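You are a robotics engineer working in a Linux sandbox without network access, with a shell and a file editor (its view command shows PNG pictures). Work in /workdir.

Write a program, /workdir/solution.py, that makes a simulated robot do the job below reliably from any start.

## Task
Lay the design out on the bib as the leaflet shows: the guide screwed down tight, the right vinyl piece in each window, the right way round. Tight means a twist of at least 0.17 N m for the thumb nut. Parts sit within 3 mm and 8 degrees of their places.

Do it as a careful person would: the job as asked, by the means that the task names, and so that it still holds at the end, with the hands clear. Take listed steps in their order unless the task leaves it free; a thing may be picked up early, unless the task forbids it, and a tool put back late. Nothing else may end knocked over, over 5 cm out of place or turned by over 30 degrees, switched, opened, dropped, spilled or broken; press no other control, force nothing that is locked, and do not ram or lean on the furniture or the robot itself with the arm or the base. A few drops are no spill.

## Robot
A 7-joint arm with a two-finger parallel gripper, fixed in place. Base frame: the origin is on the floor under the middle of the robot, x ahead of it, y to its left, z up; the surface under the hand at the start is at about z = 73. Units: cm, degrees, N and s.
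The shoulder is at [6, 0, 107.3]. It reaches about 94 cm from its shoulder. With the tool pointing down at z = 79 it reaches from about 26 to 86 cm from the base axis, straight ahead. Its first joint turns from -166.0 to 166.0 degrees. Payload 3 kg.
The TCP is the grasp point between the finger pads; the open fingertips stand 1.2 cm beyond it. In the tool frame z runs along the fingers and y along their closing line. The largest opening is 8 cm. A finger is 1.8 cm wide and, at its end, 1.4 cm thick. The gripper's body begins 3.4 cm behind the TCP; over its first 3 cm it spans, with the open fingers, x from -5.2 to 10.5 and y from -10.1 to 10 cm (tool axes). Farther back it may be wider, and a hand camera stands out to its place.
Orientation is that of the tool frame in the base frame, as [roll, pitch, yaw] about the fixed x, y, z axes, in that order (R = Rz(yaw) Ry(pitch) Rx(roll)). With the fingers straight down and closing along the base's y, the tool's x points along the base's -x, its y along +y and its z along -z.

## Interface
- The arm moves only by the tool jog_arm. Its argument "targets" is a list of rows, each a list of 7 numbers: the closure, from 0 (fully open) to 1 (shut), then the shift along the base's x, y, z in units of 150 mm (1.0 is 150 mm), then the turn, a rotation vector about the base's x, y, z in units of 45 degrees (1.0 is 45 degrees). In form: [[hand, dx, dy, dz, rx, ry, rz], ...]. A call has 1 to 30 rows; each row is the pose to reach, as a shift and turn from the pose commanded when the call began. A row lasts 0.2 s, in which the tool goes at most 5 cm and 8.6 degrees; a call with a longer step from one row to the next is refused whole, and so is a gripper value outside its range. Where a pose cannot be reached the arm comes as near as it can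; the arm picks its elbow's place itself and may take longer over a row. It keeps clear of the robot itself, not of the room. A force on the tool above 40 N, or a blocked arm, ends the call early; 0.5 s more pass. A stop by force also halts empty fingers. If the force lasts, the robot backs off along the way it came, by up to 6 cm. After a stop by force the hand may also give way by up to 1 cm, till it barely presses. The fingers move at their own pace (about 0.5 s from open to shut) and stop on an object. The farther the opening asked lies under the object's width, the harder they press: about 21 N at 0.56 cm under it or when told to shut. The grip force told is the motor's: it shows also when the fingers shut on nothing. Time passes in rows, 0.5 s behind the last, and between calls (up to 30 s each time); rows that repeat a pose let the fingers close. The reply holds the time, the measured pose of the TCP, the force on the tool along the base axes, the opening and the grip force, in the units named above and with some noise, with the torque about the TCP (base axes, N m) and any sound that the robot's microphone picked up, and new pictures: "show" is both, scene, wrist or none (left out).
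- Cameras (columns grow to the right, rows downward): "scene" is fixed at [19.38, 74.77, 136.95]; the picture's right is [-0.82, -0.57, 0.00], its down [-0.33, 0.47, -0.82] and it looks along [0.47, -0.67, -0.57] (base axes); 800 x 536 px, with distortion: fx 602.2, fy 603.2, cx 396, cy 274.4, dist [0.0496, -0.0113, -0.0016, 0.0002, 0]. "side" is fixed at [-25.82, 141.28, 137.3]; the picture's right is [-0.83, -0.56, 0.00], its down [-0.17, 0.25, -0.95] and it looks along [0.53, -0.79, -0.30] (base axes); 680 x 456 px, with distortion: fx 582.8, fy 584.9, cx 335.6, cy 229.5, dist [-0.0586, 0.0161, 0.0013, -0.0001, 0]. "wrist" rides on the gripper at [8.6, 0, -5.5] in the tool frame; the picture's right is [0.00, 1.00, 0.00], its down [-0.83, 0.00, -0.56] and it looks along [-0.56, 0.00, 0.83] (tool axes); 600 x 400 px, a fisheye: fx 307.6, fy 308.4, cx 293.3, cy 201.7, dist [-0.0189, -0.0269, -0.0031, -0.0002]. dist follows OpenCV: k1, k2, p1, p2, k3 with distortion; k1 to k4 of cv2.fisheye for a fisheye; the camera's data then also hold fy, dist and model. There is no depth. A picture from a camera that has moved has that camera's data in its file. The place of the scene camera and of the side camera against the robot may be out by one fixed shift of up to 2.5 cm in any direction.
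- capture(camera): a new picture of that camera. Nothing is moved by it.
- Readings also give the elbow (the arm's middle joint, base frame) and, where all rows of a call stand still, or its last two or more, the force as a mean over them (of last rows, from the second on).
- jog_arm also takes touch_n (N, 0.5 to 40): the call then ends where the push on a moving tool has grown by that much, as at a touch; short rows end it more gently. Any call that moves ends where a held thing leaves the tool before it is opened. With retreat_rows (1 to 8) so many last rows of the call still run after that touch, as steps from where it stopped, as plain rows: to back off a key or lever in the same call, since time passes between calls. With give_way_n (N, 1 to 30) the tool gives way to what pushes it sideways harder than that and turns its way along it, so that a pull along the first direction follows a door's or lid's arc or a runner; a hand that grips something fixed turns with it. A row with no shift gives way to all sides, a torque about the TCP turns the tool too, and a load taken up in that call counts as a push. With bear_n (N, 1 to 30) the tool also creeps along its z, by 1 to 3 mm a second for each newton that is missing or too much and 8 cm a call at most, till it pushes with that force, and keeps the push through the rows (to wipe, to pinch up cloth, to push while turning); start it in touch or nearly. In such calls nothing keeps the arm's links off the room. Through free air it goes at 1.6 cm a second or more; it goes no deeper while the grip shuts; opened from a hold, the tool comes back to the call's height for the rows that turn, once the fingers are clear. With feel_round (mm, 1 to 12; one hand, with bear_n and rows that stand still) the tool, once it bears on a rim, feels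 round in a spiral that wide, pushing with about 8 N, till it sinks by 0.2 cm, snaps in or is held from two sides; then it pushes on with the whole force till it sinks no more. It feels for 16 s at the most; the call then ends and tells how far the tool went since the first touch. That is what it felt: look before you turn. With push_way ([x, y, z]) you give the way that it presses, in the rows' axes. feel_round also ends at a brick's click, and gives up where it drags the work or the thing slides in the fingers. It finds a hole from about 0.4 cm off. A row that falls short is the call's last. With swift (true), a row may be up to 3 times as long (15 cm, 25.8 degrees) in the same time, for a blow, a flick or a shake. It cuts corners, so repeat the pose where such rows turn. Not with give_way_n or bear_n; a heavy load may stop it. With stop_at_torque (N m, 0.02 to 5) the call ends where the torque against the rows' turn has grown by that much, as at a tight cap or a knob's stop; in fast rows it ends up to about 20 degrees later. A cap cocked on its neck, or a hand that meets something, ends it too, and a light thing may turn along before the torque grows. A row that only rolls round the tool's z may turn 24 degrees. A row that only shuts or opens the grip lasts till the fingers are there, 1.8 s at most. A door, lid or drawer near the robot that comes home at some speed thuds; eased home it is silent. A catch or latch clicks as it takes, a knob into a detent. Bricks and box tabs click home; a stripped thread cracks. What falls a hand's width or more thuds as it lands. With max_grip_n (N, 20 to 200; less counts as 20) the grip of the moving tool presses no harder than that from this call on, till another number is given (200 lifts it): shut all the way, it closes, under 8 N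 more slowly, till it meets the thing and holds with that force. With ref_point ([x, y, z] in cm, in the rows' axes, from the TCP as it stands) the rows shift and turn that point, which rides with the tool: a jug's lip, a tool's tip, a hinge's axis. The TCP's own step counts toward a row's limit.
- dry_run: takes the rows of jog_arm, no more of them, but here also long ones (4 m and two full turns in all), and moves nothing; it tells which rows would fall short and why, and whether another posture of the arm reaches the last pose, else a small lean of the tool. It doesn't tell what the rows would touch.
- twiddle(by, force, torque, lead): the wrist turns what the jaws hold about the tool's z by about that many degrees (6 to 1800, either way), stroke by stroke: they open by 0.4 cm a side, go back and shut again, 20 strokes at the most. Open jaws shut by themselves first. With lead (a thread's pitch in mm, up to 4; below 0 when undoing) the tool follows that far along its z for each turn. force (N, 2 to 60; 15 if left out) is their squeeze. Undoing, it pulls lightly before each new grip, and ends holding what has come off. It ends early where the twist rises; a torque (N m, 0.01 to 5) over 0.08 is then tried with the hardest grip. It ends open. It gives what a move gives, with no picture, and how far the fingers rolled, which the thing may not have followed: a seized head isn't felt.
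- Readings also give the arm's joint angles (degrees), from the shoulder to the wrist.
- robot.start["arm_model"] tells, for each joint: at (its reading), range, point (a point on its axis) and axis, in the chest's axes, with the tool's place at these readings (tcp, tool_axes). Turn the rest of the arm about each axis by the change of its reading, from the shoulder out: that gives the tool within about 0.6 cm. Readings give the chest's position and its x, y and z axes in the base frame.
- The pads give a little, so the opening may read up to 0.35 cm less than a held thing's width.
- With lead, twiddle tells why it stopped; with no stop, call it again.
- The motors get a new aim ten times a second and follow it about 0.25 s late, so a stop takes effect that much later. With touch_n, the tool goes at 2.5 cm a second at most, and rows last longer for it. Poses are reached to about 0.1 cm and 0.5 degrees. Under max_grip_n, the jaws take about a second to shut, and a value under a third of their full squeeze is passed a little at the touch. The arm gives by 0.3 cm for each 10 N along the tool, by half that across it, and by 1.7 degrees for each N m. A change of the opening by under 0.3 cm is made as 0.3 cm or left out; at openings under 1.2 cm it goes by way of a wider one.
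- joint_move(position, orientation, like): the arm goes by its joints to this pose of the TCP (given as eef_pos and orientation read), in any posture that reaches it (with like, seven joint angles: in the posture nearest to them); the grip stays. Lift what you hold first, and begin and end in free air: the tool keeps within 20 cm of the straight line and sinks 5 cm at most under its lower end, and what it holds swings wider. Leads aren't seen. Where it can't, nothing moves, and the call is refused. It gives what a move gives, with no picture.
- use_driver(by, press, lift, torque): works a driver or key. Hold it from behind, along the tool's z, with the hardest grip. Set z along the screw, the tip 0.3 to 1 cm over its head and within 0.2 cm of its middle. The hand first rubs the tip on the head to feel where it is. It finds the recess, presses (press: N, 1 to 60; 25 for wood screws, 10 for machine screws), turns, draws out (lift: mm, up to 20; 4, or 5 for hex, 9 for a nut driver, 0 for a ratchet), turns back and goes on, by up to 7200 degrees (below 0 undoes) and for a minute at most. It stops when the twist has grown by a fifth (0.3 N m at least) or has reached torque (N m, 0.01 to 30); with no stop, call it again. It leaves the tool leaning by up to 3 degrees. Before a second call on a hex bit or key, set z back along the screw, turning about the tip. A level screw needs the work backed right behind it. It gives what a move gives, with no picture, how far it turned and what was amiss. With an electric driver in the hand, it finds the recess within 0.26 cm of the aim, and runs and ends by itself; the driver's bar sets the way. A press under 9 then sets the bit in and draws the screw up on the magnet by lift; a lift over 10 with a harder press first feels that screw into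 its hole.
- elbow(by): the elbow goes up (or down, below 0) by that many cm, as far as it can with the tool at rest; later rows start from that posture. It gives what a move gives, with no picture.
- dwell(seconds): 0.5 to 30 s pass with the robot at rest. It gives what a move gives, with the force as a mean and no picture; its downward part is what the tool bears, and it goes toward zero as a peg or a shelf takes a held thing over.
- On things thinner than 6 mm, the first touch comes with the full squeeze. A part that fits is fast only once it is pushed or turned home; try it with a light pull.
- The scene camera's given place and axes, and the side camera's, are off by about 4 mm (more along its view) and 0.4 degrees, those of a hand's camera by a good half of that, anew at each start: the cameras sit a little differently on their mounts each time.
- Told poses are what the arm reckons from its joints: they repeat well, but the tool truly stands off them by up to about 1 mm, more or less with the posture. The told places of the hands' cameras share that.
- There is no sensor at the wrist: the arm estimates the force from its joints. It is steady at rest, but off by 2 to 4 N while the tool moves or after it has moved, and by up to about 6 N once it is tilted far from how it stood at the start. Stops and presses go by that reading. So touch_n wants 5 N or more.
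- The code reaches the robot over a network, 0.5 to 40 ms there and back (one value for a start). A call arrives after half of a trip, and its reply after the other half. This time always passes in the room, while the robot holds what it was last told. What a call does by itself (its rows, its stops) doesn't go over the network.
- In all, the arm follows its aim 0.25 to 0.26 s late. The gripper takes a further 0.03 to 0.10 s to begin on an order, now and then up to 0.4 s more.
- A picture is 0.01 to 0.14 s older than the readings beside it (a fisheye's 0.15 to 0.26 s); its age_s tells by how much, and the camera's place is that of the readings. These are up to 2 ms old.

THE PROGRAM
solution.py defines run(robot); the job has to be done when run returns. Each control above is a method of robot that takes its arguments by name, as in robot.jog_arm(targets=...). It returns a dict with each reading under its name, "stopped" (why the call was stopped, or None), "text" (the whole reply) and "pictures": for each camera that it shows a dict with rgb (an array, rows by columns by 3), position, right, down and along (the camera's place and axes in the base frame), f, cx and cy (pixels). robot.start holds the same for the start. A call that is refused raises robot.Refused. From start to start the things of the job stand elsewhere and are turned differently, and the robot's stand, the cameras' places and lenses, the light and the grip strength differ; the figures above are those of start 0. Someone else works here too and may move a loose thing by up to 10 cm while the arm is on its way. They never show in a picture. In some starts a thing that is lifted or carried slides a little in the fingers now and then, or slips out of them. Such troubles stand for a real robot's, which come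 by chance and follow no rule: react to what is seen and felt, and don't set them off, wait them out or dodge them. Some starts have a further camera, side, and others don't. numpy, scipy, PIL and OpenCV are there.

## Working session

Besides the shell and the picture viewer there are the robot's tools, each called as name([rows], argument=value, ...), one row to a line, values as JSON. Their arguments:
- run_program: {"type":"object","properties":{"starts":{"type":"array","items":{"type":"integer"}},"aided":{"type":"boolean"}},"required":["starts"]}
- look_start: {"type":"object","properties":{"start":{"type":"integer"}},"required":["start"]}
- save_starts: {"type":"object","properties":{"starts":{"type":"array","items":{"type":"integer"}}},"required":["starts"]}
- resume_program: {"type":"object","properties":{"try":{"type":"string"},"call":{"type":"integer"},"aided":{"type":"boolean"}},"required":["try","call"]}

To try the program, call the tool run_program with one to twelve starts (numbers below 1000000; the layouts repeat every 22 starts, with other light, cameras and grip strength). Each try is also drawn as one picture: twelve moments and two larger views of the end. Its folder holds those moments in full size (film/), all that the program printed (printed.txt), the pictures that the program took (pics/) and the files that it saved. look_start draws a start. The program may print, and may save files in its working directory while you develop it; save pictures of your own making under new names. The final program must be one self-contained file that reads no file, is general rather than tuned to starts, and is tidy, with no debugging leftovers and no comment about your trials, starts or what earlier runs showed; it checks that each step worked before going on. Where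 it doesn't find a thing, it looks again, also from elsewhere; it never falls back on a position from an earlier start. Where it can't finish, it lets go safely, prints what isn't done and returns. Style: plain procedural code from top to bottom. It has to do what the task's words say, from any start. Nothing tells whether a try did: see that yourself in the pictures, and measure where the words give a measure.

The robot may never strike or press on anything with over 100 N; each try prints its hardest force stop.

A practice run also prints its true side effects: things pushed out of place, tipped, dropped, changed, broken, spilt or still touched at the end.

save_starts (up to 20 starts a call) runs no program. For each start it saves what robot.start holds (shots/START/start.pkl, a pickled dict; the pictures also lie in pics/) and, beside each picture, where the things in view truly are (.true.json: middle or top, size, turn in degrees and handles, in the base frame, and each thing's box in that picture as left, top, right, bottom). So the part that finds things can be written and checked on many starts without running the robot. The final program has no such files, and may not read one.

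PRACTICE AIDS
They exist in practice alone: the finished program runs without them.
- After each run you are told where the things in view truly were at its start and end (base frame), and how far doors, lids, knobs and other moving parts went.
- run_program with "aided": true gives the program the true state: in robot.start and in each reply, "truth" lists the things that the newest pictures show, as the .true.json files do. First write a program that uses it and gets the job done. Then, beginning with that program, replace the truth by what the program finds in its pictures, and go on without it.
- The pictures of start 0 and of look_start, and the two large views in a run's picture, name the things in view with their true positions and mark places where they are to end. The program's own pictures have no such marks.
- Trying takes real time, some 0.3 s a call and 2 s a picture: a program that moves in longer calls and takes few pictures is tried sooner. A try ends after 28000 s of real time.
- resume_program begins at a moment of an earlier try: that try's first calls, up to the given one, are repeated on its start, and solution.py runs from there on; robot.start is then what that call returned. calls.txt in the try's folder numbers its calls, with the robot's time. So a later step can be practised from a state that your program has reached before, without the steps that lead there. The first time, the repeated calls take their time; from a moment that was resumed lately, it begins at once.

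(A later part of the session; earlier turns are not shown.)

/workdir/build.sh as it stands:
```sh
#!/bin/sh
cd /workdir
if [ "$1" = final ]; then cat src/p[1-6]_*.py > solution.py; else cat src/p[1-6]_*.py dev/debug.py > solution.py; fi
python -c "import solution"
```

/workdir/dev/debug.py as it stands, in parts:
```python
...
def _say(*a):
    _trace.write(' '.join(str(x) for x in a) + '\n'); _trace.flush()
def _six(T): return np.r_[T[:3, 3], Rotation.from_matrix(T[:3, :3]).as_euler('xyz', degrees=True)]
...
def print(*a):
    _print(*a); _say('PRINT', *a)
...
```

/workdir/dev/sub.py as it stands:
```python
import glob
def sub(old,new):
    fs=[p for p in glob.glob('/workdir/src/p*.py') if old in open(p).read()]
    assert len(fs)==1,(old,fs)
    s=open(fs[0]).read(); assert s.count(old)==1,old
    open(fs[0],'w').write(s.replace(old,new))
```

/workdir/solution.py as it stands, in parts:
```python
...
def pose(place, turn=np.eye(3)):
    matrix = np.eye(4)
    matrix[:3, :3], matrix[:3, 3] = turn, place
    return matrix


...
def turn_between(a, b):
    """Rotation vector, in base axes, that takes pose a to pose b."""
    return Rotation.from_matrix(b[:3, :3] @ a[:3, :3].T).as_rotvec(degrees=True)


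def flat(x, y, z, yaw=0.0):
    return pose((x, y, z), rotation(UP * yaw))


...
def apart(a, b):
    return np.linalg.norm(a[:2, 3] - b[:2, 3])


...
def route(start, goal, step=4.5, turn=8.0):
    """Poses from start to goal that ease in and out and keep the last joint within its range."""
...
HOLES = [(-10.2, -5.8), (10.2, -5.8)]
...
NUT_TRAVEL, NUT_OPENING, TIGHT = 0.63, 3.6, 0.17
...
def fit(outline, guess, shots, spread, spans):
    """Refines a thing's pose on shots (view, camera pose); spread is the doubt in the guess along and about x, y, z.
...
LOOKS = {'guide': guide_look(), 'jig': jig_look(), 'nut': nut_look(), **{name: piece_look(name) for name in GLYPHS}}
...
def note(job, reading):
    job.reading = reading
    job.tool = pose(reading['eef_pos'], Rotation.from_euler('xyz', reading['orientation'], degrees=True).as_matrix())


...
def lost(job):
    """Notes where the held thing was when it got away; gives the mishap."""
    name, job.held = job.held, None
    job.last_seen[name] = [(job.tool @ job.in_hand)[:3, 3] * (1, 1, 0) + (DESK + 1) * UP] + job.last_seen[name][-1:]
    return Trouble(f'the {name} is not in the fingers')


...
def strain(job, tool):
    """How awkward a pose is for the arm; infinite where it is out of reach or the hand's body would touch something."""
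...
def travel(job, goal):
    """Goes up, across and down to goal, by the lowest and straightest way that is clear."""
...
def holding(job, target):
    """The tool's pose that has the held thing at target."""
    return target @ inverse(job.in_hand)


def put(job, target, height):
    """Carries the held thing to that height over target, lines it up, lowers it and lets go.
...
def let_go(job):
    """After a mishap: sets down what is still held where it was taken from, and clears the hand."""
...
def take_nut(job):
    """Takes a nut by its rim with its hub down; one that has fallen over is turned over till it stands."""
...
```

View /workdir/dev/a.png

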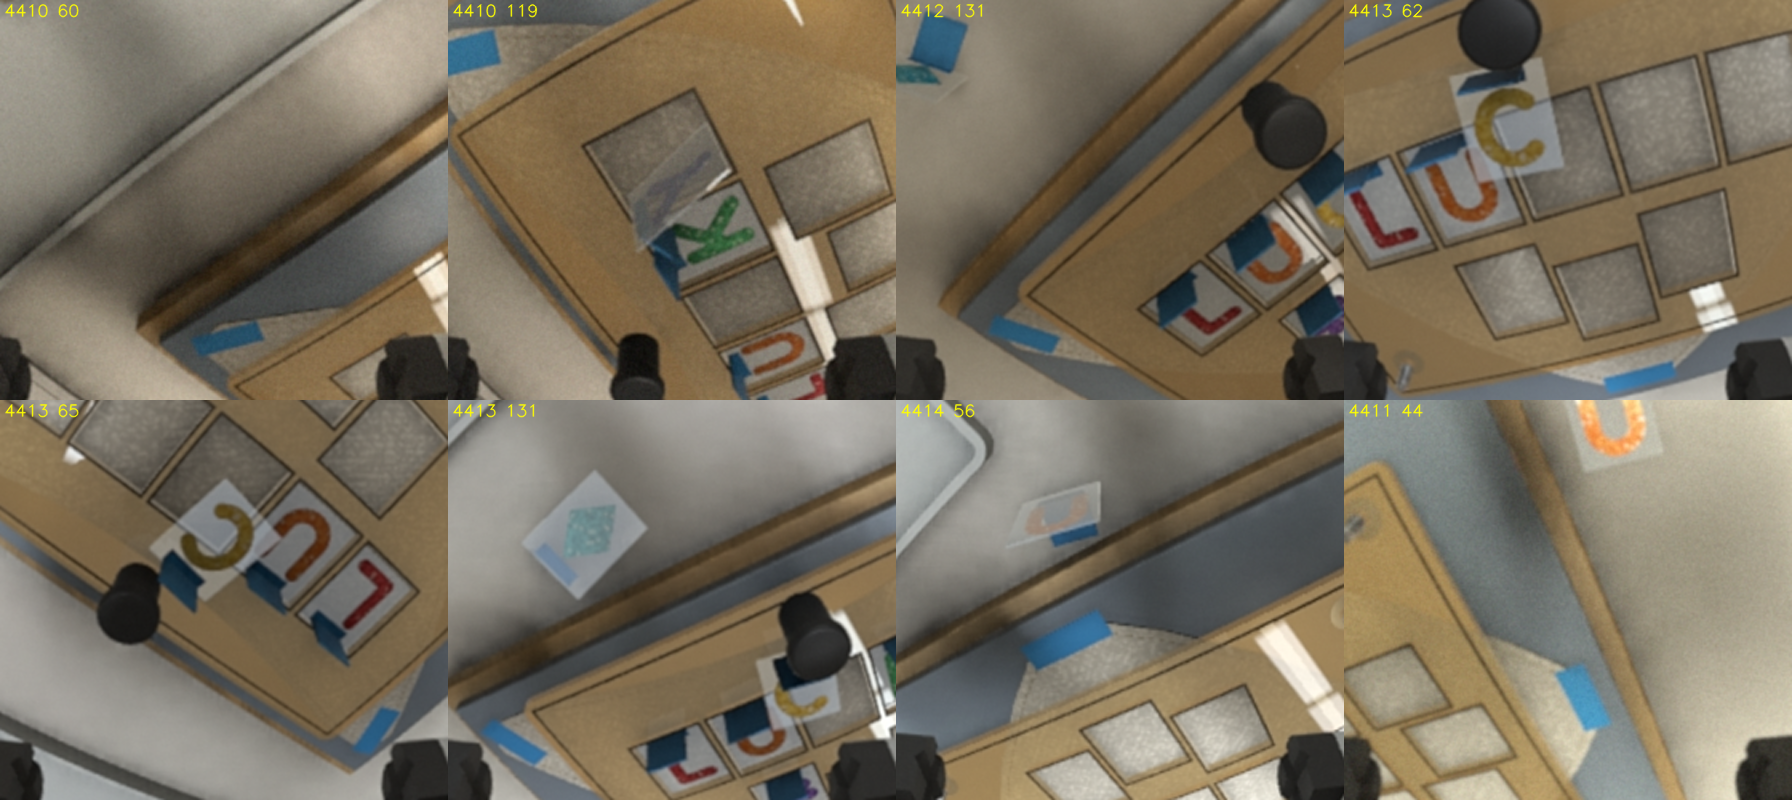

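```bash
cd /workdir; awk "/== \('heart'/,/RESULT/" runs/068_start4412/trace.txt | awk '/STAGED/,0' | grep -v "RESEM\|likeliest" | sed -n 3,42p | cut -c1-150; echo; awk "/== \('L'/,/RESULT/" runs/068_start4414/trace.txt | awk '/STAGED/,0' | grep -v "RESEM\|likeliest" | sed -n 3,40p | cut -c1-150
```

```text
#113 call 453 lay_piece>pick_up>find>look_at [  65.25  -10.3    84.53  179.9    -4.9  -131.4 ] w 7.99 q3 -12.9
     fit piece measure 1 q 0.85 [  65.72  -21.47   73.91   -6.27   11.5  -118.6 ] d [-0.02  0.02  0.06] [ 1.29 -0.13  0.29]
  SEEN heart [  65.72  -21.47   73.91   -6.27   11.5  -118.6 ]
  PLAN heart (180, 0, 0)
#114 call 457 lay_piece>pick_up [  67.09  -22.69   81.68  179.8    11.5  -118.4 ] w 1.13 q3 -2.3
     fit piece measure 1 q 0.97 [  65.64  -21.47   74.04   -7.01   11.79 -118.18] d [-0.08  0.    0.13] [0.6  0.5  0.57]
     fit piece pick_up 2 q 0.91 [  65.66  -21.44   74.01   -6.78   11.77 -118.33] d [-0.06  0.03  0.1 ] [0.47 0.31 0.38]
#115 call 460 lay_piece>pick_up [  67.02  -22.62   78.27  179.6    11.9  -118.5 ] w 1.13 q3 -1.1
     fit piece measure 1 q 0.98 [  65.63  -21.43   74.05   -6.73   12.07 -118.39] d [-0.03  0.    0.03] [ 0.24 -0.19 -0.08]
     fit piece pick_up 3 q 0.93 [  65.65  -21.44   74.03   -6.66   11.84 -118.28] d [-0.01  0.    0.02] [ 0.01 -0.14  0.02]
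  creep DOWN  [-0.01  0.07 -0.01] [-0.04  0.02  0.28] [1.67, 0.6, 0.27]
  !! call 463 lay_piece>pick_up>jaws>jaws None [ 0.   -0.03  0.21] [-0.39, 1.68, 3.34] w 0.08 [56.9 43.1]
  !! call 464 lay_piece>pick_up>move>move None [ 0.06  0.   -0.22] [-0.36, 0.42, -2.68] w 0.05 [56.7 42.9]
#116 call 466 lay_piece>pick_up>check_hold [  67.02  -22.63   77.52 -180.     11.8  -118.  ] w 0.05 q3 -0.6
     fit piece check_hold 1 q 0.23 [   0.07    1.77    2.25 -179.62    0.07    0.31] d [-0.    0.04 -0.  ] [0.02 0.01 0.04]
     fit piece check_hold 1 q 0.92 [   0.06    1.76    1.99 -179.86   -1.99    0.29] d [-0.    0.04 -0.26] [-0.21 -2.04  0.01]
#117 call 470 lay_piece>put>put>check_hold [  61.8     1.44   79.71 -179.9    -2.1  -172.3 ] w 0.05 q3 -16.9
     fit piece check_hold 1 q 0.81 [   0.07    1.76    1.99 -179.98   -1.82    0.24] d [ 0.  0. -0.] [-0.12  0.17 -0.05]
     fit piece check_hold 1 q 1.00 [  0.19   1.75   1.89 179.82  -0.36   0.23] d [ 0.13 -0.01 -0.1 ] [-0.33  1.62 -0.06]
  creep   [ 0.   -0.01 -0.  ] [-0.34  0.09 -0.05] [0.64, 3.04, 1.52]
#118 call 472 lay_piece>put>put>check_hold [  61.91    1.5    78.13 -179.5    -0.5  -172.3 ] w 0.05 q3 -15.7
     fit piece check_hold 1 q 0.87 [  0.19   1.74   1.9  179.91  -0.41   0.33] d [-0.   -0.01  0.  ] [ 0.09 -0.05  0.1 ]
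     fit piece check_hold 1 q 1.00 [  0.04   1.76   2.03 179.98  -1.66   0.17] d [-0.15  0.01  0.13] [ 0.17 -1.3  -0.06]
     fit guide remeasure_guide 1 q 0.91 [  62.03   -1.03   75.81   -0.      0.06 -172.53] d [-0.01  0.02  0.02] [ 0.01 -0.06 -0.05]
  creep   [-0.   -0.02  0.  ] [ 0.13 -0.29 -0.1 ] [0.69, 3.12, 1.26]
  !! call 474 lay_piece>put>put>creep>creep stopped in row 3: the force on the tool passed its limit at  [-0.03  0.01  0.49] None w 0.05 [48.1 38.8]
  creep DOWN STOP [-0.03  0.01  0.49] [ 0.13 -0.29 -0.1 ] None
  creep   [ 0.03 -0.04 -0.09] [0. 0. 0.] [0.83, 2.3, -1.34]
  creep   [-0.    0.02  0.08] [ 0.06  0.2  -0.1 ] [0.98, 1.9, -0.36]
#119 call 477 lay_piece>put>put>check_hold [  61.9     1.56   78.24 -180.     -0.6  -172.3 ] w 0.05 q3 -15.3
     fit piece check_hold 1 q 1.00 [   0.19    1.73    1.9  -179.98   -0.31    0.3 ] d [-0.   -0.02  0.01] [0.2  0.05 0.07]
     fit piece check_hold 1 q 1.00 [  0.1    1.75   1.98 179.95  -0.88   0.18] d [-0.09 -0.    0.09] [ 0.14 -0.51 -0.05]
     fit guide remeasure_guide 1 q 0.91 [  62.01   -1.02   75.8    -0.01    0.02 -172.54] d [-0.02  0.01 -0.01] [ 0.01 -0.02 -0.01]
  creep   [ 0.02 -0.02 -0.07] [ 0.02 -0.31  0.04] [0.55, 2.44, 0.01]
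  !! call 479 lay_piece>put>put>creep>creep stopped in row 4: the force on the tool changed by as much a [0.1  0.02 0.45] None w 0.05 [48.  38.8]
  creep DOWN STOP [0.1  0.02 0.45] [-0.01 -0.11  0.04] None
  creep   [ 0.   -0.05 -0.09] [-0.  -0.  -0.1] [1.01, 1.29, -1.65]
  creep   [0.03 0.02 0.1 ] [-0.01 -0.11 -0.06] [0.84, 1.68, -0.35]
#120 call 482 lay_piece>put>put>check_hold [  61.92    1.57   78.25 -180.     -0.2  -172.3 ] w 0.05 q3 -15.1
     fit piece check_hold 1 q 1.00 [   0.19    1.73    1.9  -179.96   -0.29    0.28] d [-0.   -0.02  0.01] [0.23 0.08 0.05]

#31 call 124 lay_piece>pick_up>find>look_at [  61.2    -1.95   84.26 -179.9    -4.9  -123.5 ] w 7.99 q3 4.0
     fit piece measure 1 q 1.00 [ 66.35  -9.98  75.5    6.84   4.1  -39.71] d [-0.01  0.    0.02] [ 0.36 -0.04  0.15]
  SEEN L [ 66.35  -9.98  75.5    6.84   4.1  -39.71]
  PLAN L (0, 0, 0)
#32 call 128 lay_piece>pick_up [ 67.49  -8.9   83.81 179.9   -4.1  140.2 ] w 1.1 q3 -9.7
     fit piece measure 1 q 0.96 [ 66.34  -9.92  75.62   6.36   3.64 -40.01] d [-0.    0.06  0.12] [-0.67 -0.04 -0.27]
     fit piece pick_up 2 q 0.97 [ 66.38  -9.99  75.45   5.98   3.63 -40.22] d [ 0.04 -0.01 -0.05] [-0.96  0.19 -0.45]
#33 call 131 lay_piece>pick_up [  67.46   -8.85   80.22 -180.      0.1   139.7 ] w 1.1 q3 -10.1
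     fit piece measure 1 q 0.96 [ 66.35  -9.9   75.62   6.85   3.44 -39.99] d [-0.04  0.09  0.16] [ 0.54 -0.7   0.17]
     fit piece pick_up 3 q 0.94 [ 66.39  -9.98  75.49   6.01   3.41 -40.31] d [0.   0.01 0.03] [-0.12 -0.19 -0.09]
  creep DOWN  [-0.02  0.02 -0.02] [-0.06 -0.08  0.01] [0.22, 0.0, -0.01]
#34 call 136 lay_piece>pick_up>check_hold [  67.48   -8.75   79.21 -180.      0.1   139.7 ] w 0.05 q3 -9.8
     fit piece check_hold 1 q 0.90 [  -0.04   -1.79    2.   -179.98   -0.76 -179.95] d [-0.02 -0.06 -0.03] [-0.02  0.66  0.05]
     fit piece check_hold 1 q 0.99 [   0.12   -1.75    1.88 -179.88   -3.2   179.99] d [ 0.14 -0.02 -0.14] [-0.12  3.1  -0.01]
#35 call 140 lay_piece>put>put>check_hold [  52.7     6.71   79.85 -179.9     0.7   167.8 ] w 0.05 q3 -3.7
     fit piece check_hold 1 q 0.91 [  -0.04   -1.8     2.    179.99   -1.   -179.88] d [ 0.   -0.01 -0.  ] [0.02 0.24 0.07]
     fit piece check_hold 1 q 0.97 [   0.1    -1.76    1.9   179.98   -3.02 -179.8 ] d [ 0.14  0.03 -0.11] [0.03 2.26 0.14]
  creep   [ 0.04 -0.01 -0.03] [-0.04  0.32 -0.08] [0.12, -0.45, 0.24]
#36 call 142 lay_piece>put>put>check_hold [  52.73    6.74   78.32 -179.9     0.7   167.8 ] w 0.05 q3 -3.3
     fit piece check_hold 1 q 0.95 [  -0.04   -1.79    2.   -179.92   -0.98 -179.81] d [ 0.    0.01 -0.  ] [-0.07  0.22  0.13]
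     fit piece check_hold 1 q 0.98 [   0.08   -1.77    1.92 -179.88   -3.11 -179.89] d [ 0.12  0.03 -0.08] [-0.11  2.35  0.06]
     fit guide remeasure_guide 1 q 0.93 [ 58.97   1.49  75.89  -0.01   0.07 -12.3 ] d [-0.05 -0.1  -0.01] [ 0.    0.07 -0.05]
  creep   [-0.01 -0.02  0.01] [ 0.04  0.28 -0.09] [-0.06, -0.92, 0.12]
  !! call 144 lay_piece>put>put>creep>creep stopped in row 5: the force on the tool changed by as much a [-0.02 -0.03  0.16] None w 0.05 [39.  65.5]
  creep DOWN STOP [-0.02 -0.03  0.16] [-0.01 -0.43 -0.09] None
  creep   [ 0.02  0.   -0.01] [ 0.1  -0.02  0.  ] [-0.5, -0.34, -0.97]
  creep   [ 0.   -0.02 -0.04] [-0.35 -0.15 -0.1 ] [-0.14, 0.12, -0.57]
#37 call 147 lay_piece>put>put>check_hold [  52.65    6.62   78.3  -179.6     1.2   167.8 ] w 0.05 q3 -4.0
     fit piece check_hold 1 q 0.88 [  -0.04   -1.8     2.   -179.95   -1.11 -179.97] d [ 0.   -0.01 -0.  ] [-0.04  0.35 -0.02]
     fit piece check_hold 1 q 1.00 [   0.12   -1.75    1.89 -179.92   -3.5  -179.88] d [ 0.16  0.04 -0.11] [-0.07  2.74  0.07]
     fit guide remeasure_guide 1 q 0.95 [ 58.97   1.47  75.88  -0.02   0.03 -12.32] d [-0.   -0.02 -0.01] [-0.01  0.04 -0.03]
  creep   [-0.01  0.06  0.07] [ 0.25 -0.04  0.1 ] [-0.57, -1.03, -1.45]
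  !! call 149 lay_piece>put>put>creep>creep None [ 0.01 -0.05  0.14] [-1.43, 0.51, 3.46] w 0.05 [39.  65.7]
  creep DOWN  [ 0.01 -0.05  0.14] [-0.05  0.43 -0.01] [-1.43, 0.51, 3.46]
#38 call 152 lay_piece [  52.69    6.6    80.04 -179.8     0.8   167.8 ] w 0.7 q3 -4.0
#39 call 156 lay_piece>inspect>look_at [ 50.03   6.06  82.89 180.    -3.6  -29.1 ] w 7.99 q3 20.3
#40 call 158 lay_piece>inspect>look_at [  53.93    6.95   82.84  179.9    -3.9  -129.1 ] w 7.99 q3 5.7
     fit guide remeasure_guide 2 q 0.98 [ 59.01   1.51  75.86  -0.     0.09 -12.36] d [ 0.04  0.04 -0.02] [ 0.02  0.08 -0.03]
```

```bash
cd /workdir; python - <<'E'
import glob,re,collections,numpy as np
W=collections.defaultdict(list)
for f in sorted(glob.glob('runs/05[23]*/trace.txt')+glob.glob('runs/06[167]*/trace.txt')):
    if '066_start4417' in f: continue
    for l in open(f):
        m=re.match(r'     fit (\w+) pick_up 3 q \S+ \[(.*?)\]',l)
        if m: W[m.group(1)].append(abs(float(m.group(2).split()[4])))
for k in W: print(k,len(W[k]),np.round(np.percentile(W[k],[50,90,99]),2),sorted(W[k])[-4:])
E
```

```text
nut_o 69 [0.73 1.53 1.87] [1.69, 1.79, 1.8, 2.01]
guide 33 [0.05 0.11 0.22] [0.11, 0.12, 0.22, 0.22]
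piece 244 [0.18 0.47 0.77] [0.71, 0.82, 0.9, 0.91]
```

```bash
cd /workdir; python - <<'E'
import sys; sys.path.insert(0,'dev')
from sub import sub
sub("dip * (abs(dip) > 4)","dip * (abs(dip) > 2.5)")
sub('''    """The pose of a thing near guess, in whichever way it lies; a piece counts as flat unless it fits better leaning."""
''','''    """The pose of a thing near guess, in whichever way it lies; in doubt, a piece counts as flat."""
''')
sub('''        thing, share = fit(LOOKS[name].outline, guess @ lie, shots, (0.7, 0.7, 0.7, tilt, tilt, 15), (12, 8, 5, 3, 2, 2))
''','''        spread = (0.7, 0.7, 0.7, tilt, tilt, 15)
        thing, share = fit(LOOKS[name].outline, guess @ lie, shots, spread, (12, 8, 5, 3, 2, 2))
''')
E
cat > dev/drops3.py <<'E'


# ================================================================ development only: staged drops of guide and nuts
_move, _persist2, _recognise = move, persist, recognise
_ARMED = ['guide']
def review(job): pass
def lay_piece(job, name): pass
def move(job, *stops):
    for goal in stops:
        if job.held and _ARMED[0] == job.held and apart(job.aim, goal) > 6:
            rng = np.random.default_rng(int(job.reading['clock'] * 100))
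            poses = route(job.aim, goal, 3.0)[:24]
            k = int(rng.uniform(0.25, 1.0) * len(poses))
            poses = (poses + [poses[-1]] * 3)[:k + 3]
            c = 1 - (LOOKS[job.held].width + 0.6) / 8
            rows = [[1.0 if i < k else c, *(p[:3, 3] - job.aim[:3, 3]) / 15, *turn_between(job.aim, p) / 45] for i, p in enumerate(poses + [poses[-1]] * 3)]
            note(job, job.robot.jog_arm(targets=np.array(rows).tolist())); job.aim = job.tool; job.closure = c
            _say('  STAGED DROP', job.held, _six(poses[k] @ job.in_hand)); _ARMED[0] = None
            raise lost(job)
        _move(job, goal)
def _retake(job):
    for job.attempt in range(1, 6):
        try:
            let_go(job); take_nut(job); return True
        except (Trouble, job.robot.Refused) as trouble:
            _say('PRINT', trouble)
            if 'nowhere' in str(trouble): break
    return False
def fasten(job, hole):
    if hole != HOLES[0]: return
    take_nut(job); home = job.aim
    for trial in range(6):
        travel(job, home); _ARMED[0] = 'nut'
        stud = pose((*HOLES[trial % 2], 0))
        seat = min((stud @ flat(0, 0, NUT_TRAVEL, yaw) for yaw in range(0, 360, 10)), key=lambda seat: strain(job, holding(job, job.guide @ seat)))
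        try: put(job, job.guide @ seat, 1.3)
        except Trouble as trouble: pass
        n = len(job.emptied); ok = _retake(job)
        _say('RESULT', ok, job.attempt, np.round(job.emptied[n:], 1).tolist())
        if not ok: return
def recognise(job, name, *a):
    t = _recognise(job, name, *a)
    if _sys._getframe(1).f_code.co_name == 'find': _say('  SEEN', name, None if t is None else np.round(_six(t), 1))
    return t
E
./build.sh final; awk 'length>120' solution.py; ./build.sh; cat dev/drops3.py >> solution.py; python -c "import solution"
```

```text
(no output)
```

run_program(starts=[4400,4402,4404,4406,4408,4413])

```text
start 4400: the program ran to its end; ended at 574 s after 318 calls; force stops 0; side effects: none; picture: runs/069_start4400/film.png
truly, at the start (base frame, cm): pressing jig middle [67.9, 3.4, 75.0], turned -91.0 degrees; vinyl letter middle [61.5, -17.6, 74.5], turned 168.0 degrees; vinyl letter middle [42.0, -12.1, 74.0], turned -134.0 degrees; vinyl heart motif middle [70.6, -19.9, 74.5], turned -15.0 degrees; vinyl letter middle [82.1, -22.9, 74.5], turned 95.0 degrees; vinyl letter middle [81.6, -35.6, 74.5], turned 39.0 degrees; vinyl diamond motif middle [75.2, -28.4, 74.5], turned 53.0 degrees; vinyl letter middle [82.6, -29.6, 74.5], turned 63.0 degrees; vinyl flower motif middle [67.0, -27.1, 74.5], turned -177.0 degrees; placement guide middle [69.3, 40.9, 75.0], turned -179.0 degrees; thumb nut middle [58.1, 28.6, 74.2], turned 43.0 degrees; thumb nut middle [81.7, 28.6, 74.2], turned -94.0 degrees; vinyl star motif middle [59.2, -28.0, 74.5], turned -98.0 degrees
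truly, at the end (base frame, cm): 
Mishap: the guide is not in the fingers.
Done.

start 4402: the program ran to its end; ended at 986 s after 537 calls; force stops 0; side effects: none; picture: runs/069_start4402/film.png
truly, at the start (base frame, cm): pressing jig middle [71.3, 9.7, 75.0], turned 81.0 degrees; vinyl letter middle [59.6, -30.3, 74.5], turned 111.0 degrees; vinyl letter middle [53.6, -7.8, 74.0], turned 146.0 degrees; vinyl heart motif middle [66.4, -15.8, 74.5], turned -80.0 degrees; vinyl letter middle [74.3, -32.1, 74.5], turned -29.0 degrees; vinyl letter middle [81.0, -30.5, 74.5], turned 15.0 degrees; vinyl diamond motif middle [73.6, -23.0, 74.5], turned -87.0 degrees; vinyl letter middle [77.0, -15.9, 74.5], turned 118.0 degrees; vinyl flower motif middle [83.5, -23.1, 74.5], turned 163.0 degrees; placement guide middle [68.7, 47.2, 75.0], turned -177.0 degrees; thumb nut middle [59.9, 33.4, 74.2], turned -157.0 degrees; thumb nut middle [76.3, 36.1, 74.2], turned 26.0 degrees; vinyl star motif middle [59.2, -23.0, 74.5], turned -98.0 degrees; vinyl ring motif middle [66.4, -30.2, 74.5], turned -85.0 degrees; transfer tray middle [70.0, -23.0, 73.6], turned -90.0 degrees
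truly, at the end (base frame, cm): pressing jig middle [71.3, 9.7, 75.0], turned 81.0 degrees; vinyl letter middle [59.6, -30.3, 74.5], turned 111.0 degrees; vinyl letter middle [53.6, -7.8, 74.0], turned 146.0 degrees; vinyl heart motif middle [66.4, -15.8, 74.5], turned -80.0 degrees; vinyl letter middle [74.3, -32.1, 74.5], turned -29.0 degrees; vinyl letter middle [81.0, -30.5, 74.5], turned 15.0 degrees; vinyl diamond motif middle [73.6, -23.0, 74.5], turned -87.0 degrees; vinyl letter middle [77.0, -15.9, 74.5], turned 118.0 degrees; vinyl flower motif middle [83.5, -23.1, 74.5], turned 163.0 degrees; placement guide middle [69.9, 9.9, 76.9], turned 81.0 degrees; thumb nut middle [58.2, 28.6, 74.2], turned 9.0 degrees; thumb nut middle [76.7, 26.8, 73.7], turned 151.0 degrees; guide tray middle [67.1, 43.5, 73.6], turned -67.0 degrees
Mishap: the guide is not in the fingers.
Done.

start 4404: the program ran to its end; ended at 1102 s after 593 calls; force stops 0; side effects: none; picture: runs/069_start4404/film.png
truly, at the start (base frame, cm): pressing jig middle [64.4, 17.9, 75.0], turned -7.0 degrees; vinyl letter middle [59.1, -3.7, 74.5], turned -40.0 degrees; vinyl letter middle [58.8, -18.8, 74.5], turned -153.0 degrees; vinyl heart motif middle [67.7, -7.2, 74.5], turned -77.0 degrees; vinyl letter middle [66.4, -13.0, 74.5], turned -94.0 degrees; vinyl letter middle [81.5, -16.1, 74.5], turned -36.0 degrees; vinyl diamond motif middle [79.3, -22.0, 74.5], turned -9.0 degrees; vinyl letter middle [73.0, -23.8, 74.5], turned -95.0 degrees; vinyl flower motif middle [79.8, -4.3, 74.5], turned 176.0 degrees; placement guide middle [70.0, 55.1, 75.0], turned -180.0 degrees; thumb nut middle [62.4, 42.0, 74.2], turned -122.0 degrees; thumb nut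 middle [75.0, 42.8, 74.2], turned 90.0 degrees; vinyl star motif middle [59.2, -13.0, 74.5], turned -98.0 degrees
truly, at the end (base frame, cm): pressing jig middle [64.4, 17.9, 75.0], turned -7.0 degrees; vinyl letter middle [59.1, -3.7, 74.5], turned -40.0 degrees; vinyl letter middle [58.8, -18.8, 74.5], turned -153.0 degrees; vinyl heart motif middle [67.7, -7.2, 74.5], turned -77.0 degrees; vinyl letter middle [66.4, -13.0, 74.5], turned -94.0 degrees; vinyl letter middle [81.5, -16.1, 74.5], turned -36.0 degrees; vinyl diamond motif middle [79.3, -22.0, 74.5], turned -9.0 degrees; vinyl letter middle [73.0, -23.8, 74.5], turned -95.0 degrees; vinyl flower motif middle [79.8, -4.3, 74.5], turned 176.0 degrees; placement guide middle [64.6, 19.3, 76.9], turned -7.0 degrees; thumb nut middle [62.4, 42.0, 74.2], turned -122.0 degrees; thumb nut middle [74.1, 14.3, 76.5], turned 73.0 degrees; vinyl star motif middle [59.2, -13.0, 74.5], turned -98.0 degrees; transfer tray middle [70.0, -13.0, 73.6], turned -90.0 degrees
Mishap: the guide is not in the fingers.
Done.

start 4406: the program ran to its end; ended at 856 s after 464 calls; force stops 0; side effects: none; picture: runs/069_start4406/film.png
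truly, at the start (base frame, cm): pressing jig middle [64.3, 10.9, 75.0], turned -3.0 degrees; vinyl letter middle [54.6, -6.3, 74.0], turned -79.0 degrees; vinyl letter middle [42.9, -8.9, 74.0], turned -83.0 degrees; vinyl heart motif middle [63.6, -15.3, 74.5], turned 175.0 degrees; vinyl letter middle [66.4, -23.0, 74.5], turned -94.0 degrees; vinyl letter middle [80.9, -14.5, 74.5], turned 72.0 degrees; vinyl diamond motif middle [78.3, -21.7, 74.5], turned -123.0 degrees; vinyl letter middle [72.9, -29.6, 74.5], turned 148.0 degrees; vinyl flower motif middle [79.3, -28.2, 74.5], turned 7.0 degrees; placement guide middle [68.4, 44.3, 75.0], turned -180.0 degrees; thumb nut middle [63.5, 31.9, 74.2], turned 90.0 degrees; thumb nut middle [79.8, 31.6, 74.2], turned 108.0 degrees; vinyl star motif middle [59.2, -23.0, 74.5], turned -98.0 degrees; vinyl ring motif middle [66.4, -30.2, 74.5], turned -85.0 degrees; transfer tray middle [70.0, -23.0, 73.6], turned -90.0 degrees
truly, at the end (base frame, cm): pressing jig middle [64.3, 10.9, 75.0], turned -3.0 degrees; vinyl letter middle [54.6, -6.3, 74.0], turned -79.0 degrees; vinyl letter middle [42.9, -8.9, 74.0], turned -83.0 degrees; vinyl heart motif middle [63.6, -15.3, 74.5], turned 175.0 degrees; vinyl letter middle [66.4, -23.0, 74.5], turned -94.0 degrees; vinyl letter middle [80.9, -14.5, 74.5], turned 72.0 degrees; vinyl diamond motif middle [78.3, -21.7, 74.5], turned -123.0 degrees; vinyl letter middle [72.9, -29.6, 74.5], turned 148.0 degrees; vinyl flower motif middle [79.3, -28.2, 74.5], turned 7.0 degrees; placement guide middle [64.4, 12.3, 76.9], turned -3.0 degrees; thumb nut middle [74.8, 11.3, 76.5], turned -6.0 degrees; thumb nut middle [78.7, 27.2, 73.9], turned -126.0 degrees; guide tray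 middle [68.4, 41.2, 73.6], turned -90.0 degrees; vinyl star motif middle [59.2, -23.0, 74.5], turned -98.0 degrees
Mishap: the guide is not in the fingers.
Mishap: the nut is no longer where it was.
Done.

start 4408: the program ran to its end; ended at 716 s after 404 calls; force stops 0; side effects: none; picture: runs/069_start4408/film.png
truly, at the start (base frame, cm): pressing jig middle [66.9, 11.2, 75.0], turned -91.0 degrees; vinyl letter middle [37.6, -18.6, 74.0], turned -51.0 degrees; vinyl letter middle [47.5, -7.1, 74.0], turned 84.0 degrees; vinyl heart motif middle [81.4, -15.2, 74.5], turned -100.0 degrees; vinyl letter middle [76.0, -32.8, 74.5], turned -25.0 degrees; vinyl letter middle [63.9, -14.7, 74.5], turned 173.0 degrees; vinyl diamond motif middle [77.3, -26.3, 74.5], turned 42.0 degrees; vinyl letter middle [83.2, -31.8, 74.5], turned -65.0 degrees; vinyl flower motif middle [78.7, -20.6, 74.5], turned 90.0 degrees; placement guide middle [69.2, 47.5, 75.0], turned 176.0 degrees; thumb nut middle [63.5, 35.5, 74.2], turned 86.0 degrees; thumb nut middle [72.3, 34.3, 74.2], turned -66.0 degrees
truly, at the end (base frame, cm): pressing jig middle [66.9, 11.2, 75.0], turned -91.0 degrees; vinyl letter middle [37.6, -18.6, 74.0], turned -51.0 degrees; vinyl letter middle [47.5, -7.1, 74.0], turned 84.0 degrees; vinyl heart motif middle [81.4, -15.2, 74.5], turned -100.0 degrees; vinyl letter middle [76.0, -32.8, 74.5], turned -25.0 degrees; vinyl letter middle [63.9, -14.7, 74.5], turned 173.0 degrees; vinyl diamond motif middle [77.3, -26.3, 74.5], turned 42.0 degrees; vinyl letter middle [83.2, -31.8, 74.5], turned -65.0 degrees; vinyl flower motif middle [78.7, -20.6, 74.5], turned 90.0 degrees; placement guide middle [68.3, 11.2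, 76.9], turned -91.0 degrees; thumb nut middle [63.1, 40.6, 74.2], turned 87.0 degrees; thumb nut middle [70.9, 29.3, 73.7], turned -178.0 degrees; guide tray middle [69.1, 44.4, 73.6], turned -94.0 degrees
Mishap: the guide is not in the fingers.
Done.

start 4413: the program ran to its end; ended at 658 s after 369 calls; force stops 0; side effects: none; picture: runs/069_start4413/film.png
truly, at the start (base frame, cm): pressing jig middle [65.9, 5.5, 75.0], turned 171.0 degrees; vinyl letter middle [43.3, -27.4, 74.0], turned -140.0 degrees; vinyl letter middle [57.8, -37.4, 74.5], turned -115.0 degrees; vinyl heart motif middle [67.7, -29.4, 74.5], turned 172.0 degrees; vinyl letter middle [82.3, -30.7, 74.5], turned -9.0 degrees; vinyl letter middle [64.6, -20.5, 74.5], turned 156.0 degrees; vinyl diamond motif middle [73.3, -23.3, 74.5], turned -83.0 degrees; vinyl letter middle [75.3, -36.3, 74.5], turned 35.0 degrees; vinyl flower motif middle [80.5, -22.8, 74.5], turned 26.0 degrees; placement guide middle [71.3, 42.8, 75.0], turned 179.0 degrees; thumb nut middle [66.0, 30.6, 74.2], turned 89.0 degrees; thumb nut middle [81.6, 31.3, 74.2], turned -117.0 degrees; guide tray middle [71.2, 39.7, 73.6], turned -91.0 degrees
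truly, at the end (base frame, cm): pressing jig middle [65.9, 5.5, 75.0], turned 171.0 degrees; vinyl letter middle [43.3, -27.4, 74.0], turned -140.0 degrees; vinyl letter middle [57.8, -37.4, 74.5], turned -115.0 degrees; vinyl heart motif middle [67.7, -29.4, 74.5], turned 172.0 degrees; vinyl letter middle [82.3, -30.7, 74.5], turned -9.0 degrees; vinyl letter middle [64.6, -20.5, 74.5], turned 156.0 degrees; vinyl diamond motif middle [73.3, -23.3, 74.5], turned -83.0 degrees; vinyl letter middle [75.3, -36.3, 74.5], turned 35.0 degrees; vinyl flower motif middle [80.5, -22.8, 74.5], turned 26.0 degrees; placement guide middle [65.7, 4.2, 76.9], turned 171.0 degrees; thumb nut middle [58.9, 16.1, 75.9], turned 168.0 degrees; thumb nut middle [81.6, 31.3, 74.2], turned -117.0 degrees; guide tray middle [71.2, 39.7, 73.6], turned -91.0 degrees
Mishap: the guide is not in the fingers.
Done.
```

```bash
cd /workdir; cp final_060.py solution.py; cat > dev/dropsum3.py <<'E'
import sys,re,glob
for f in sorted(glob.glob(f'runs/{sys.argv[1]}_*/trace.txt')):
    print(f[5:-10])
    for part in open(f).read().split("STAGED DROP ")[1:]:
        name=part.split()[0]; at=[round(float(x)) for x in re.search(r'\[(.*?)\]',part).group(1).split()[:2]]
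        part=part.split('== fasten')[0] if name=='guide' else part
        seen=[None if s=='None' else [round(float(x)) for x in s.strip('[]').split()[:5]] for s in re.findall(r'SEEN %s (.*)'%name,part)]
        k=re.search(r'^#(\d+)',part,re.M); res=re.search('RESULT (\w+ \d)',part)
        print('  ',name,at,'#'+k.group(1),seen[:4],res and res.group(1),[m.replace('Mishap: ','').replace('the ','').replace(name,'')[:28] for m in re.findall('PRINT (.*)',part) if 'Done' not in m][name=='guide':][:5])
E
python dev/dropsum3.py 069
```

```text
069_start4400
   guide [68, 15] #23 [[68, 18, 77, 0, -9]] None []
   nut [70, 19] #38 [None, None, [72, 21, 74, 82, 0], [72, 20, 73, 168, -6]] True 3 [' is no longer where it was', ' is no longer where it was']
   nut [67, 1] #49 [[68, 3, 76, 2, -1]] True 1 []
   nut [77, 25] #54 [[84, 28, 75, -177, -3], [83, 28, 75, -180, -3], [83, 28, 75, -177, 7], [83, 28, 75, -180, -3]] False 5 ['fingers met something beside', 'fingers met something beside', 'fingers met something beside', 'fingers met something beside', 'fingers met something beside']
069_start4402
   guide [71, 32] #23 [[71, 36, 75, 5, 2]] None []
   nut [74, 0] #38 [[74, 2, 76, 1, 0]] True 1 []
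   nut [77, 30] #43 [[76, 33, 73, -8, -3]] True 1 []
   nut [75, 22] #48 [None, [84, 30, 74, 89, 0], [83, 32, 74, 90, 0], [84, 30, 74, 88, 0]] True 4 [' is out of reach', ' is out of reach', ' does not sit well in finger']
   nut [77, 20] #91 [[77, 29, 74, 90, 0], [40, 4, 73, 1, 0]] True 1 []
   nut [76, 25] #105 [[76, 27, 73, 0, 0]] True 1 []
   nut [77, 25] #110 [[77, 27, 73, 1, 0], [77, 27, 73, -1, -1]] True 2 ['fingers met something beside']
069_start4404
   guide [70, 25] #23 [[71, 26, 76, -3, 3]] None []
   nut [54, 15] #38 [[55, 15, 77, 89, 0], [40, 36, 73, 2, 0]] True 1 []
   nut [74, 23] #52 [[76, 30, 74, 179, -2], [38, 37, 74, -178, 0], [40, 36, 74, 88, 0], [40, 36, 73, 2, 0]] True 1 []
   nut [57, 19] #80 [[56, 22, 77, 180, 0], [39, 36, 74, 83, 0], [40, 36, 73, 1, 0]] True 1 []
   nut [74, 15] #101 [[74, 17, 76, 0, -1]] True 1 []
   nut [63, 26] #106 [[64, 34, 74, 178, 1], [38, 36, 74, -177, 0], [39, 36, 74, 83, 0], [40, 36, 73, 2, 0]] True 1 []
   nut [74, 13] #135 [[74, 14, 76, 1, 0]] True 1 []
069_start4406
   guide [73, 37] #23 [[72, 39, 75, 0, 4]] None []
   nut [67, 25] #40 [[68, 26, 73, 1, -2]] True 1 []
   nut [76, 30] #45 [[64, 32, 74, 1, 0]] True 1 []
   nut [66, 24] #50 [None, [77, 32, 73, 1, -2]] True 1 []
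   nut [76, 24] #56 [[63, 25, 74, 89, 0], [42, 33, 74, 90, 0], [40, 33, 73, 2, 0]] True 1 []
   nut [63, 19] #77 [[67, 24, 74, 90, 0], [78, 28, 74, 98, 0], [65, 23, 74, 89, 0], [40, 33, 74, 87, 0]] True 3 [' is no longer where it was', ' is no longer where it was']
   nut [75, 9] #102 [[75, 11, 76, 0, -1]] True 1 []
069_start4408
   guide [67, 34] #23 [[68, 38, 75, 4, -3]] None []
   nut [67, 28] #38 [[69, 30, 73, 1, 0]] True 1 []
   nut [69, 23] #43 [[70, 26, 75, 1, 0]] True 1 []
   nut [63, 22] #48 [[64, 29, 72, 2, 0], [64, 29, 73, -1, 0]] True 2 ['fingers met something beside']
   nut [66, 12] #57 [[64, 16, 76, 88, 0], [64, 15, 77, 178, 10], [40, 5, 74, 90, 0], [40, 5, 73, -1, -2]] True 2 [' is no longer where it was']
   nut [63, 22] #80 [[64, 24, 75, -3, 0]] True 1 []
   nut [70, 26] #85 [[71, 30, 73, 2, 0]] True 1 []
069_start4413
   guide [69, 29] #23 [[70, 32, 75, 4, 2]] None []
   nut [76, 11] #38 [[74, 13, 75, 1, 0]] True 1 []
   nut [62, 22] #43 [[63, 24, 73, 1, -1]] True 1 []
   nut [70, 23] #48 [[69, 25, 73, 2, 0]] True 1 []
   nut [58, 14] #53 [[59, 16, 75, 1, -1]] True 1 []
   nut [74, 13] #58 [[74, 21, 74, -178, 0], [38, 28, 74, -177, -1], [42, 28, 73, 7, -1]] True 1 []
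   nut [58, 14] #79 [[59, 16, 75, 2, -1]] True 1 []/workdir/dev/dropsum3.py:8: SyntaxWarning: invalid escape sequence '\w'
  k=re.search(r'^#(\d+)',part,re.M); res=re.search('RESULT (\w+ \d)',part)
```

```bash
cd /workdir && ls && ls src dev && cat build.sh && wc -l src/*.py solution.py
```

```text
build.sh
dev
final_043.py
final_060.py
pics
runs
shots
solution.py
src
src_bak_033
src_bak_040
src_bak_042
src_bak_043
src_bak_053
src_bak_060
src_bak_067
start0
trace.txt
dev:
a.png
anew.py
b.png
ba1.py
before_tidy.py
c.png
cal0.py
cur.py
data.py
debug.py
digest.py
downs.py
drops.py
drops2.py
drops3.py
dropsum.py
dropsum3.py
exp_open.py
f1.py
feas.py
feas2.py
geo.py
glyphs.pkl
jigmove.py
jigortho.npy
leaf.py
leaf2.py
m0.png
m1.png
m2.png
m3.png
mont.py
mounts.pkl
mounts16.pkl
nutshots.pkl
o1.py
o2.py
o3.py
o4.py
pics.py
poses.pkl
pt.pkl
seg.py
show.py
slides.py
sub.py
t1.py
t10.py
t11.py
t12.py
t13.py
t14.py
t15.py
t16.py
t17.py
t18.py
t19.py
t2.py
t20.py
t21.py
t22.py
t23.py
t24.py
t25.py
t26.py
t27.py
t28.py
t29.py
t3.py
t30.py
t31.py
t32.py
t4.py
t41.pkl
t41.py
t41b.py
t41c.py
t41d.py
t5.py
t50.py
t51.py
t52.py
t53.py
t54.py
t55.py
t56.py
t6.py
t7.py
t8.py
t9.py
tab.py
trace.txt
tw.py
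vis.py
x1.py
x10.py
x2.py
x3.py
x4.py
x5.py
x6.py
x7.py
x8.py
x9.py
xlib.py
xmove.py
y1.py
y2.py
y3.py
y4.py
y5_body.py
ylib.py
z1.py
z2.py
z3.py

src:
p1_geometry.py
p2_things.py
p3_camera.py
p4_finders.py
p5_motion.py
p6_steps.py
#!/bin/sh
cd /workdir
if [ "$1" = final ]; then cat src/p[1-6]_*.py > solution.py; else cat src/p[1-6]_*.py dev/debug.py > solution.py; fi
python -c "import solution"
   163 src/p1_geometry.py
   185 src/p2_things.py
   102 src/p3_camera.py
   129 src/p4_finders.py
   248 src/p5_motion.py
   421 src/p6_steps.py
  1228 solution.py
  2476 total
```

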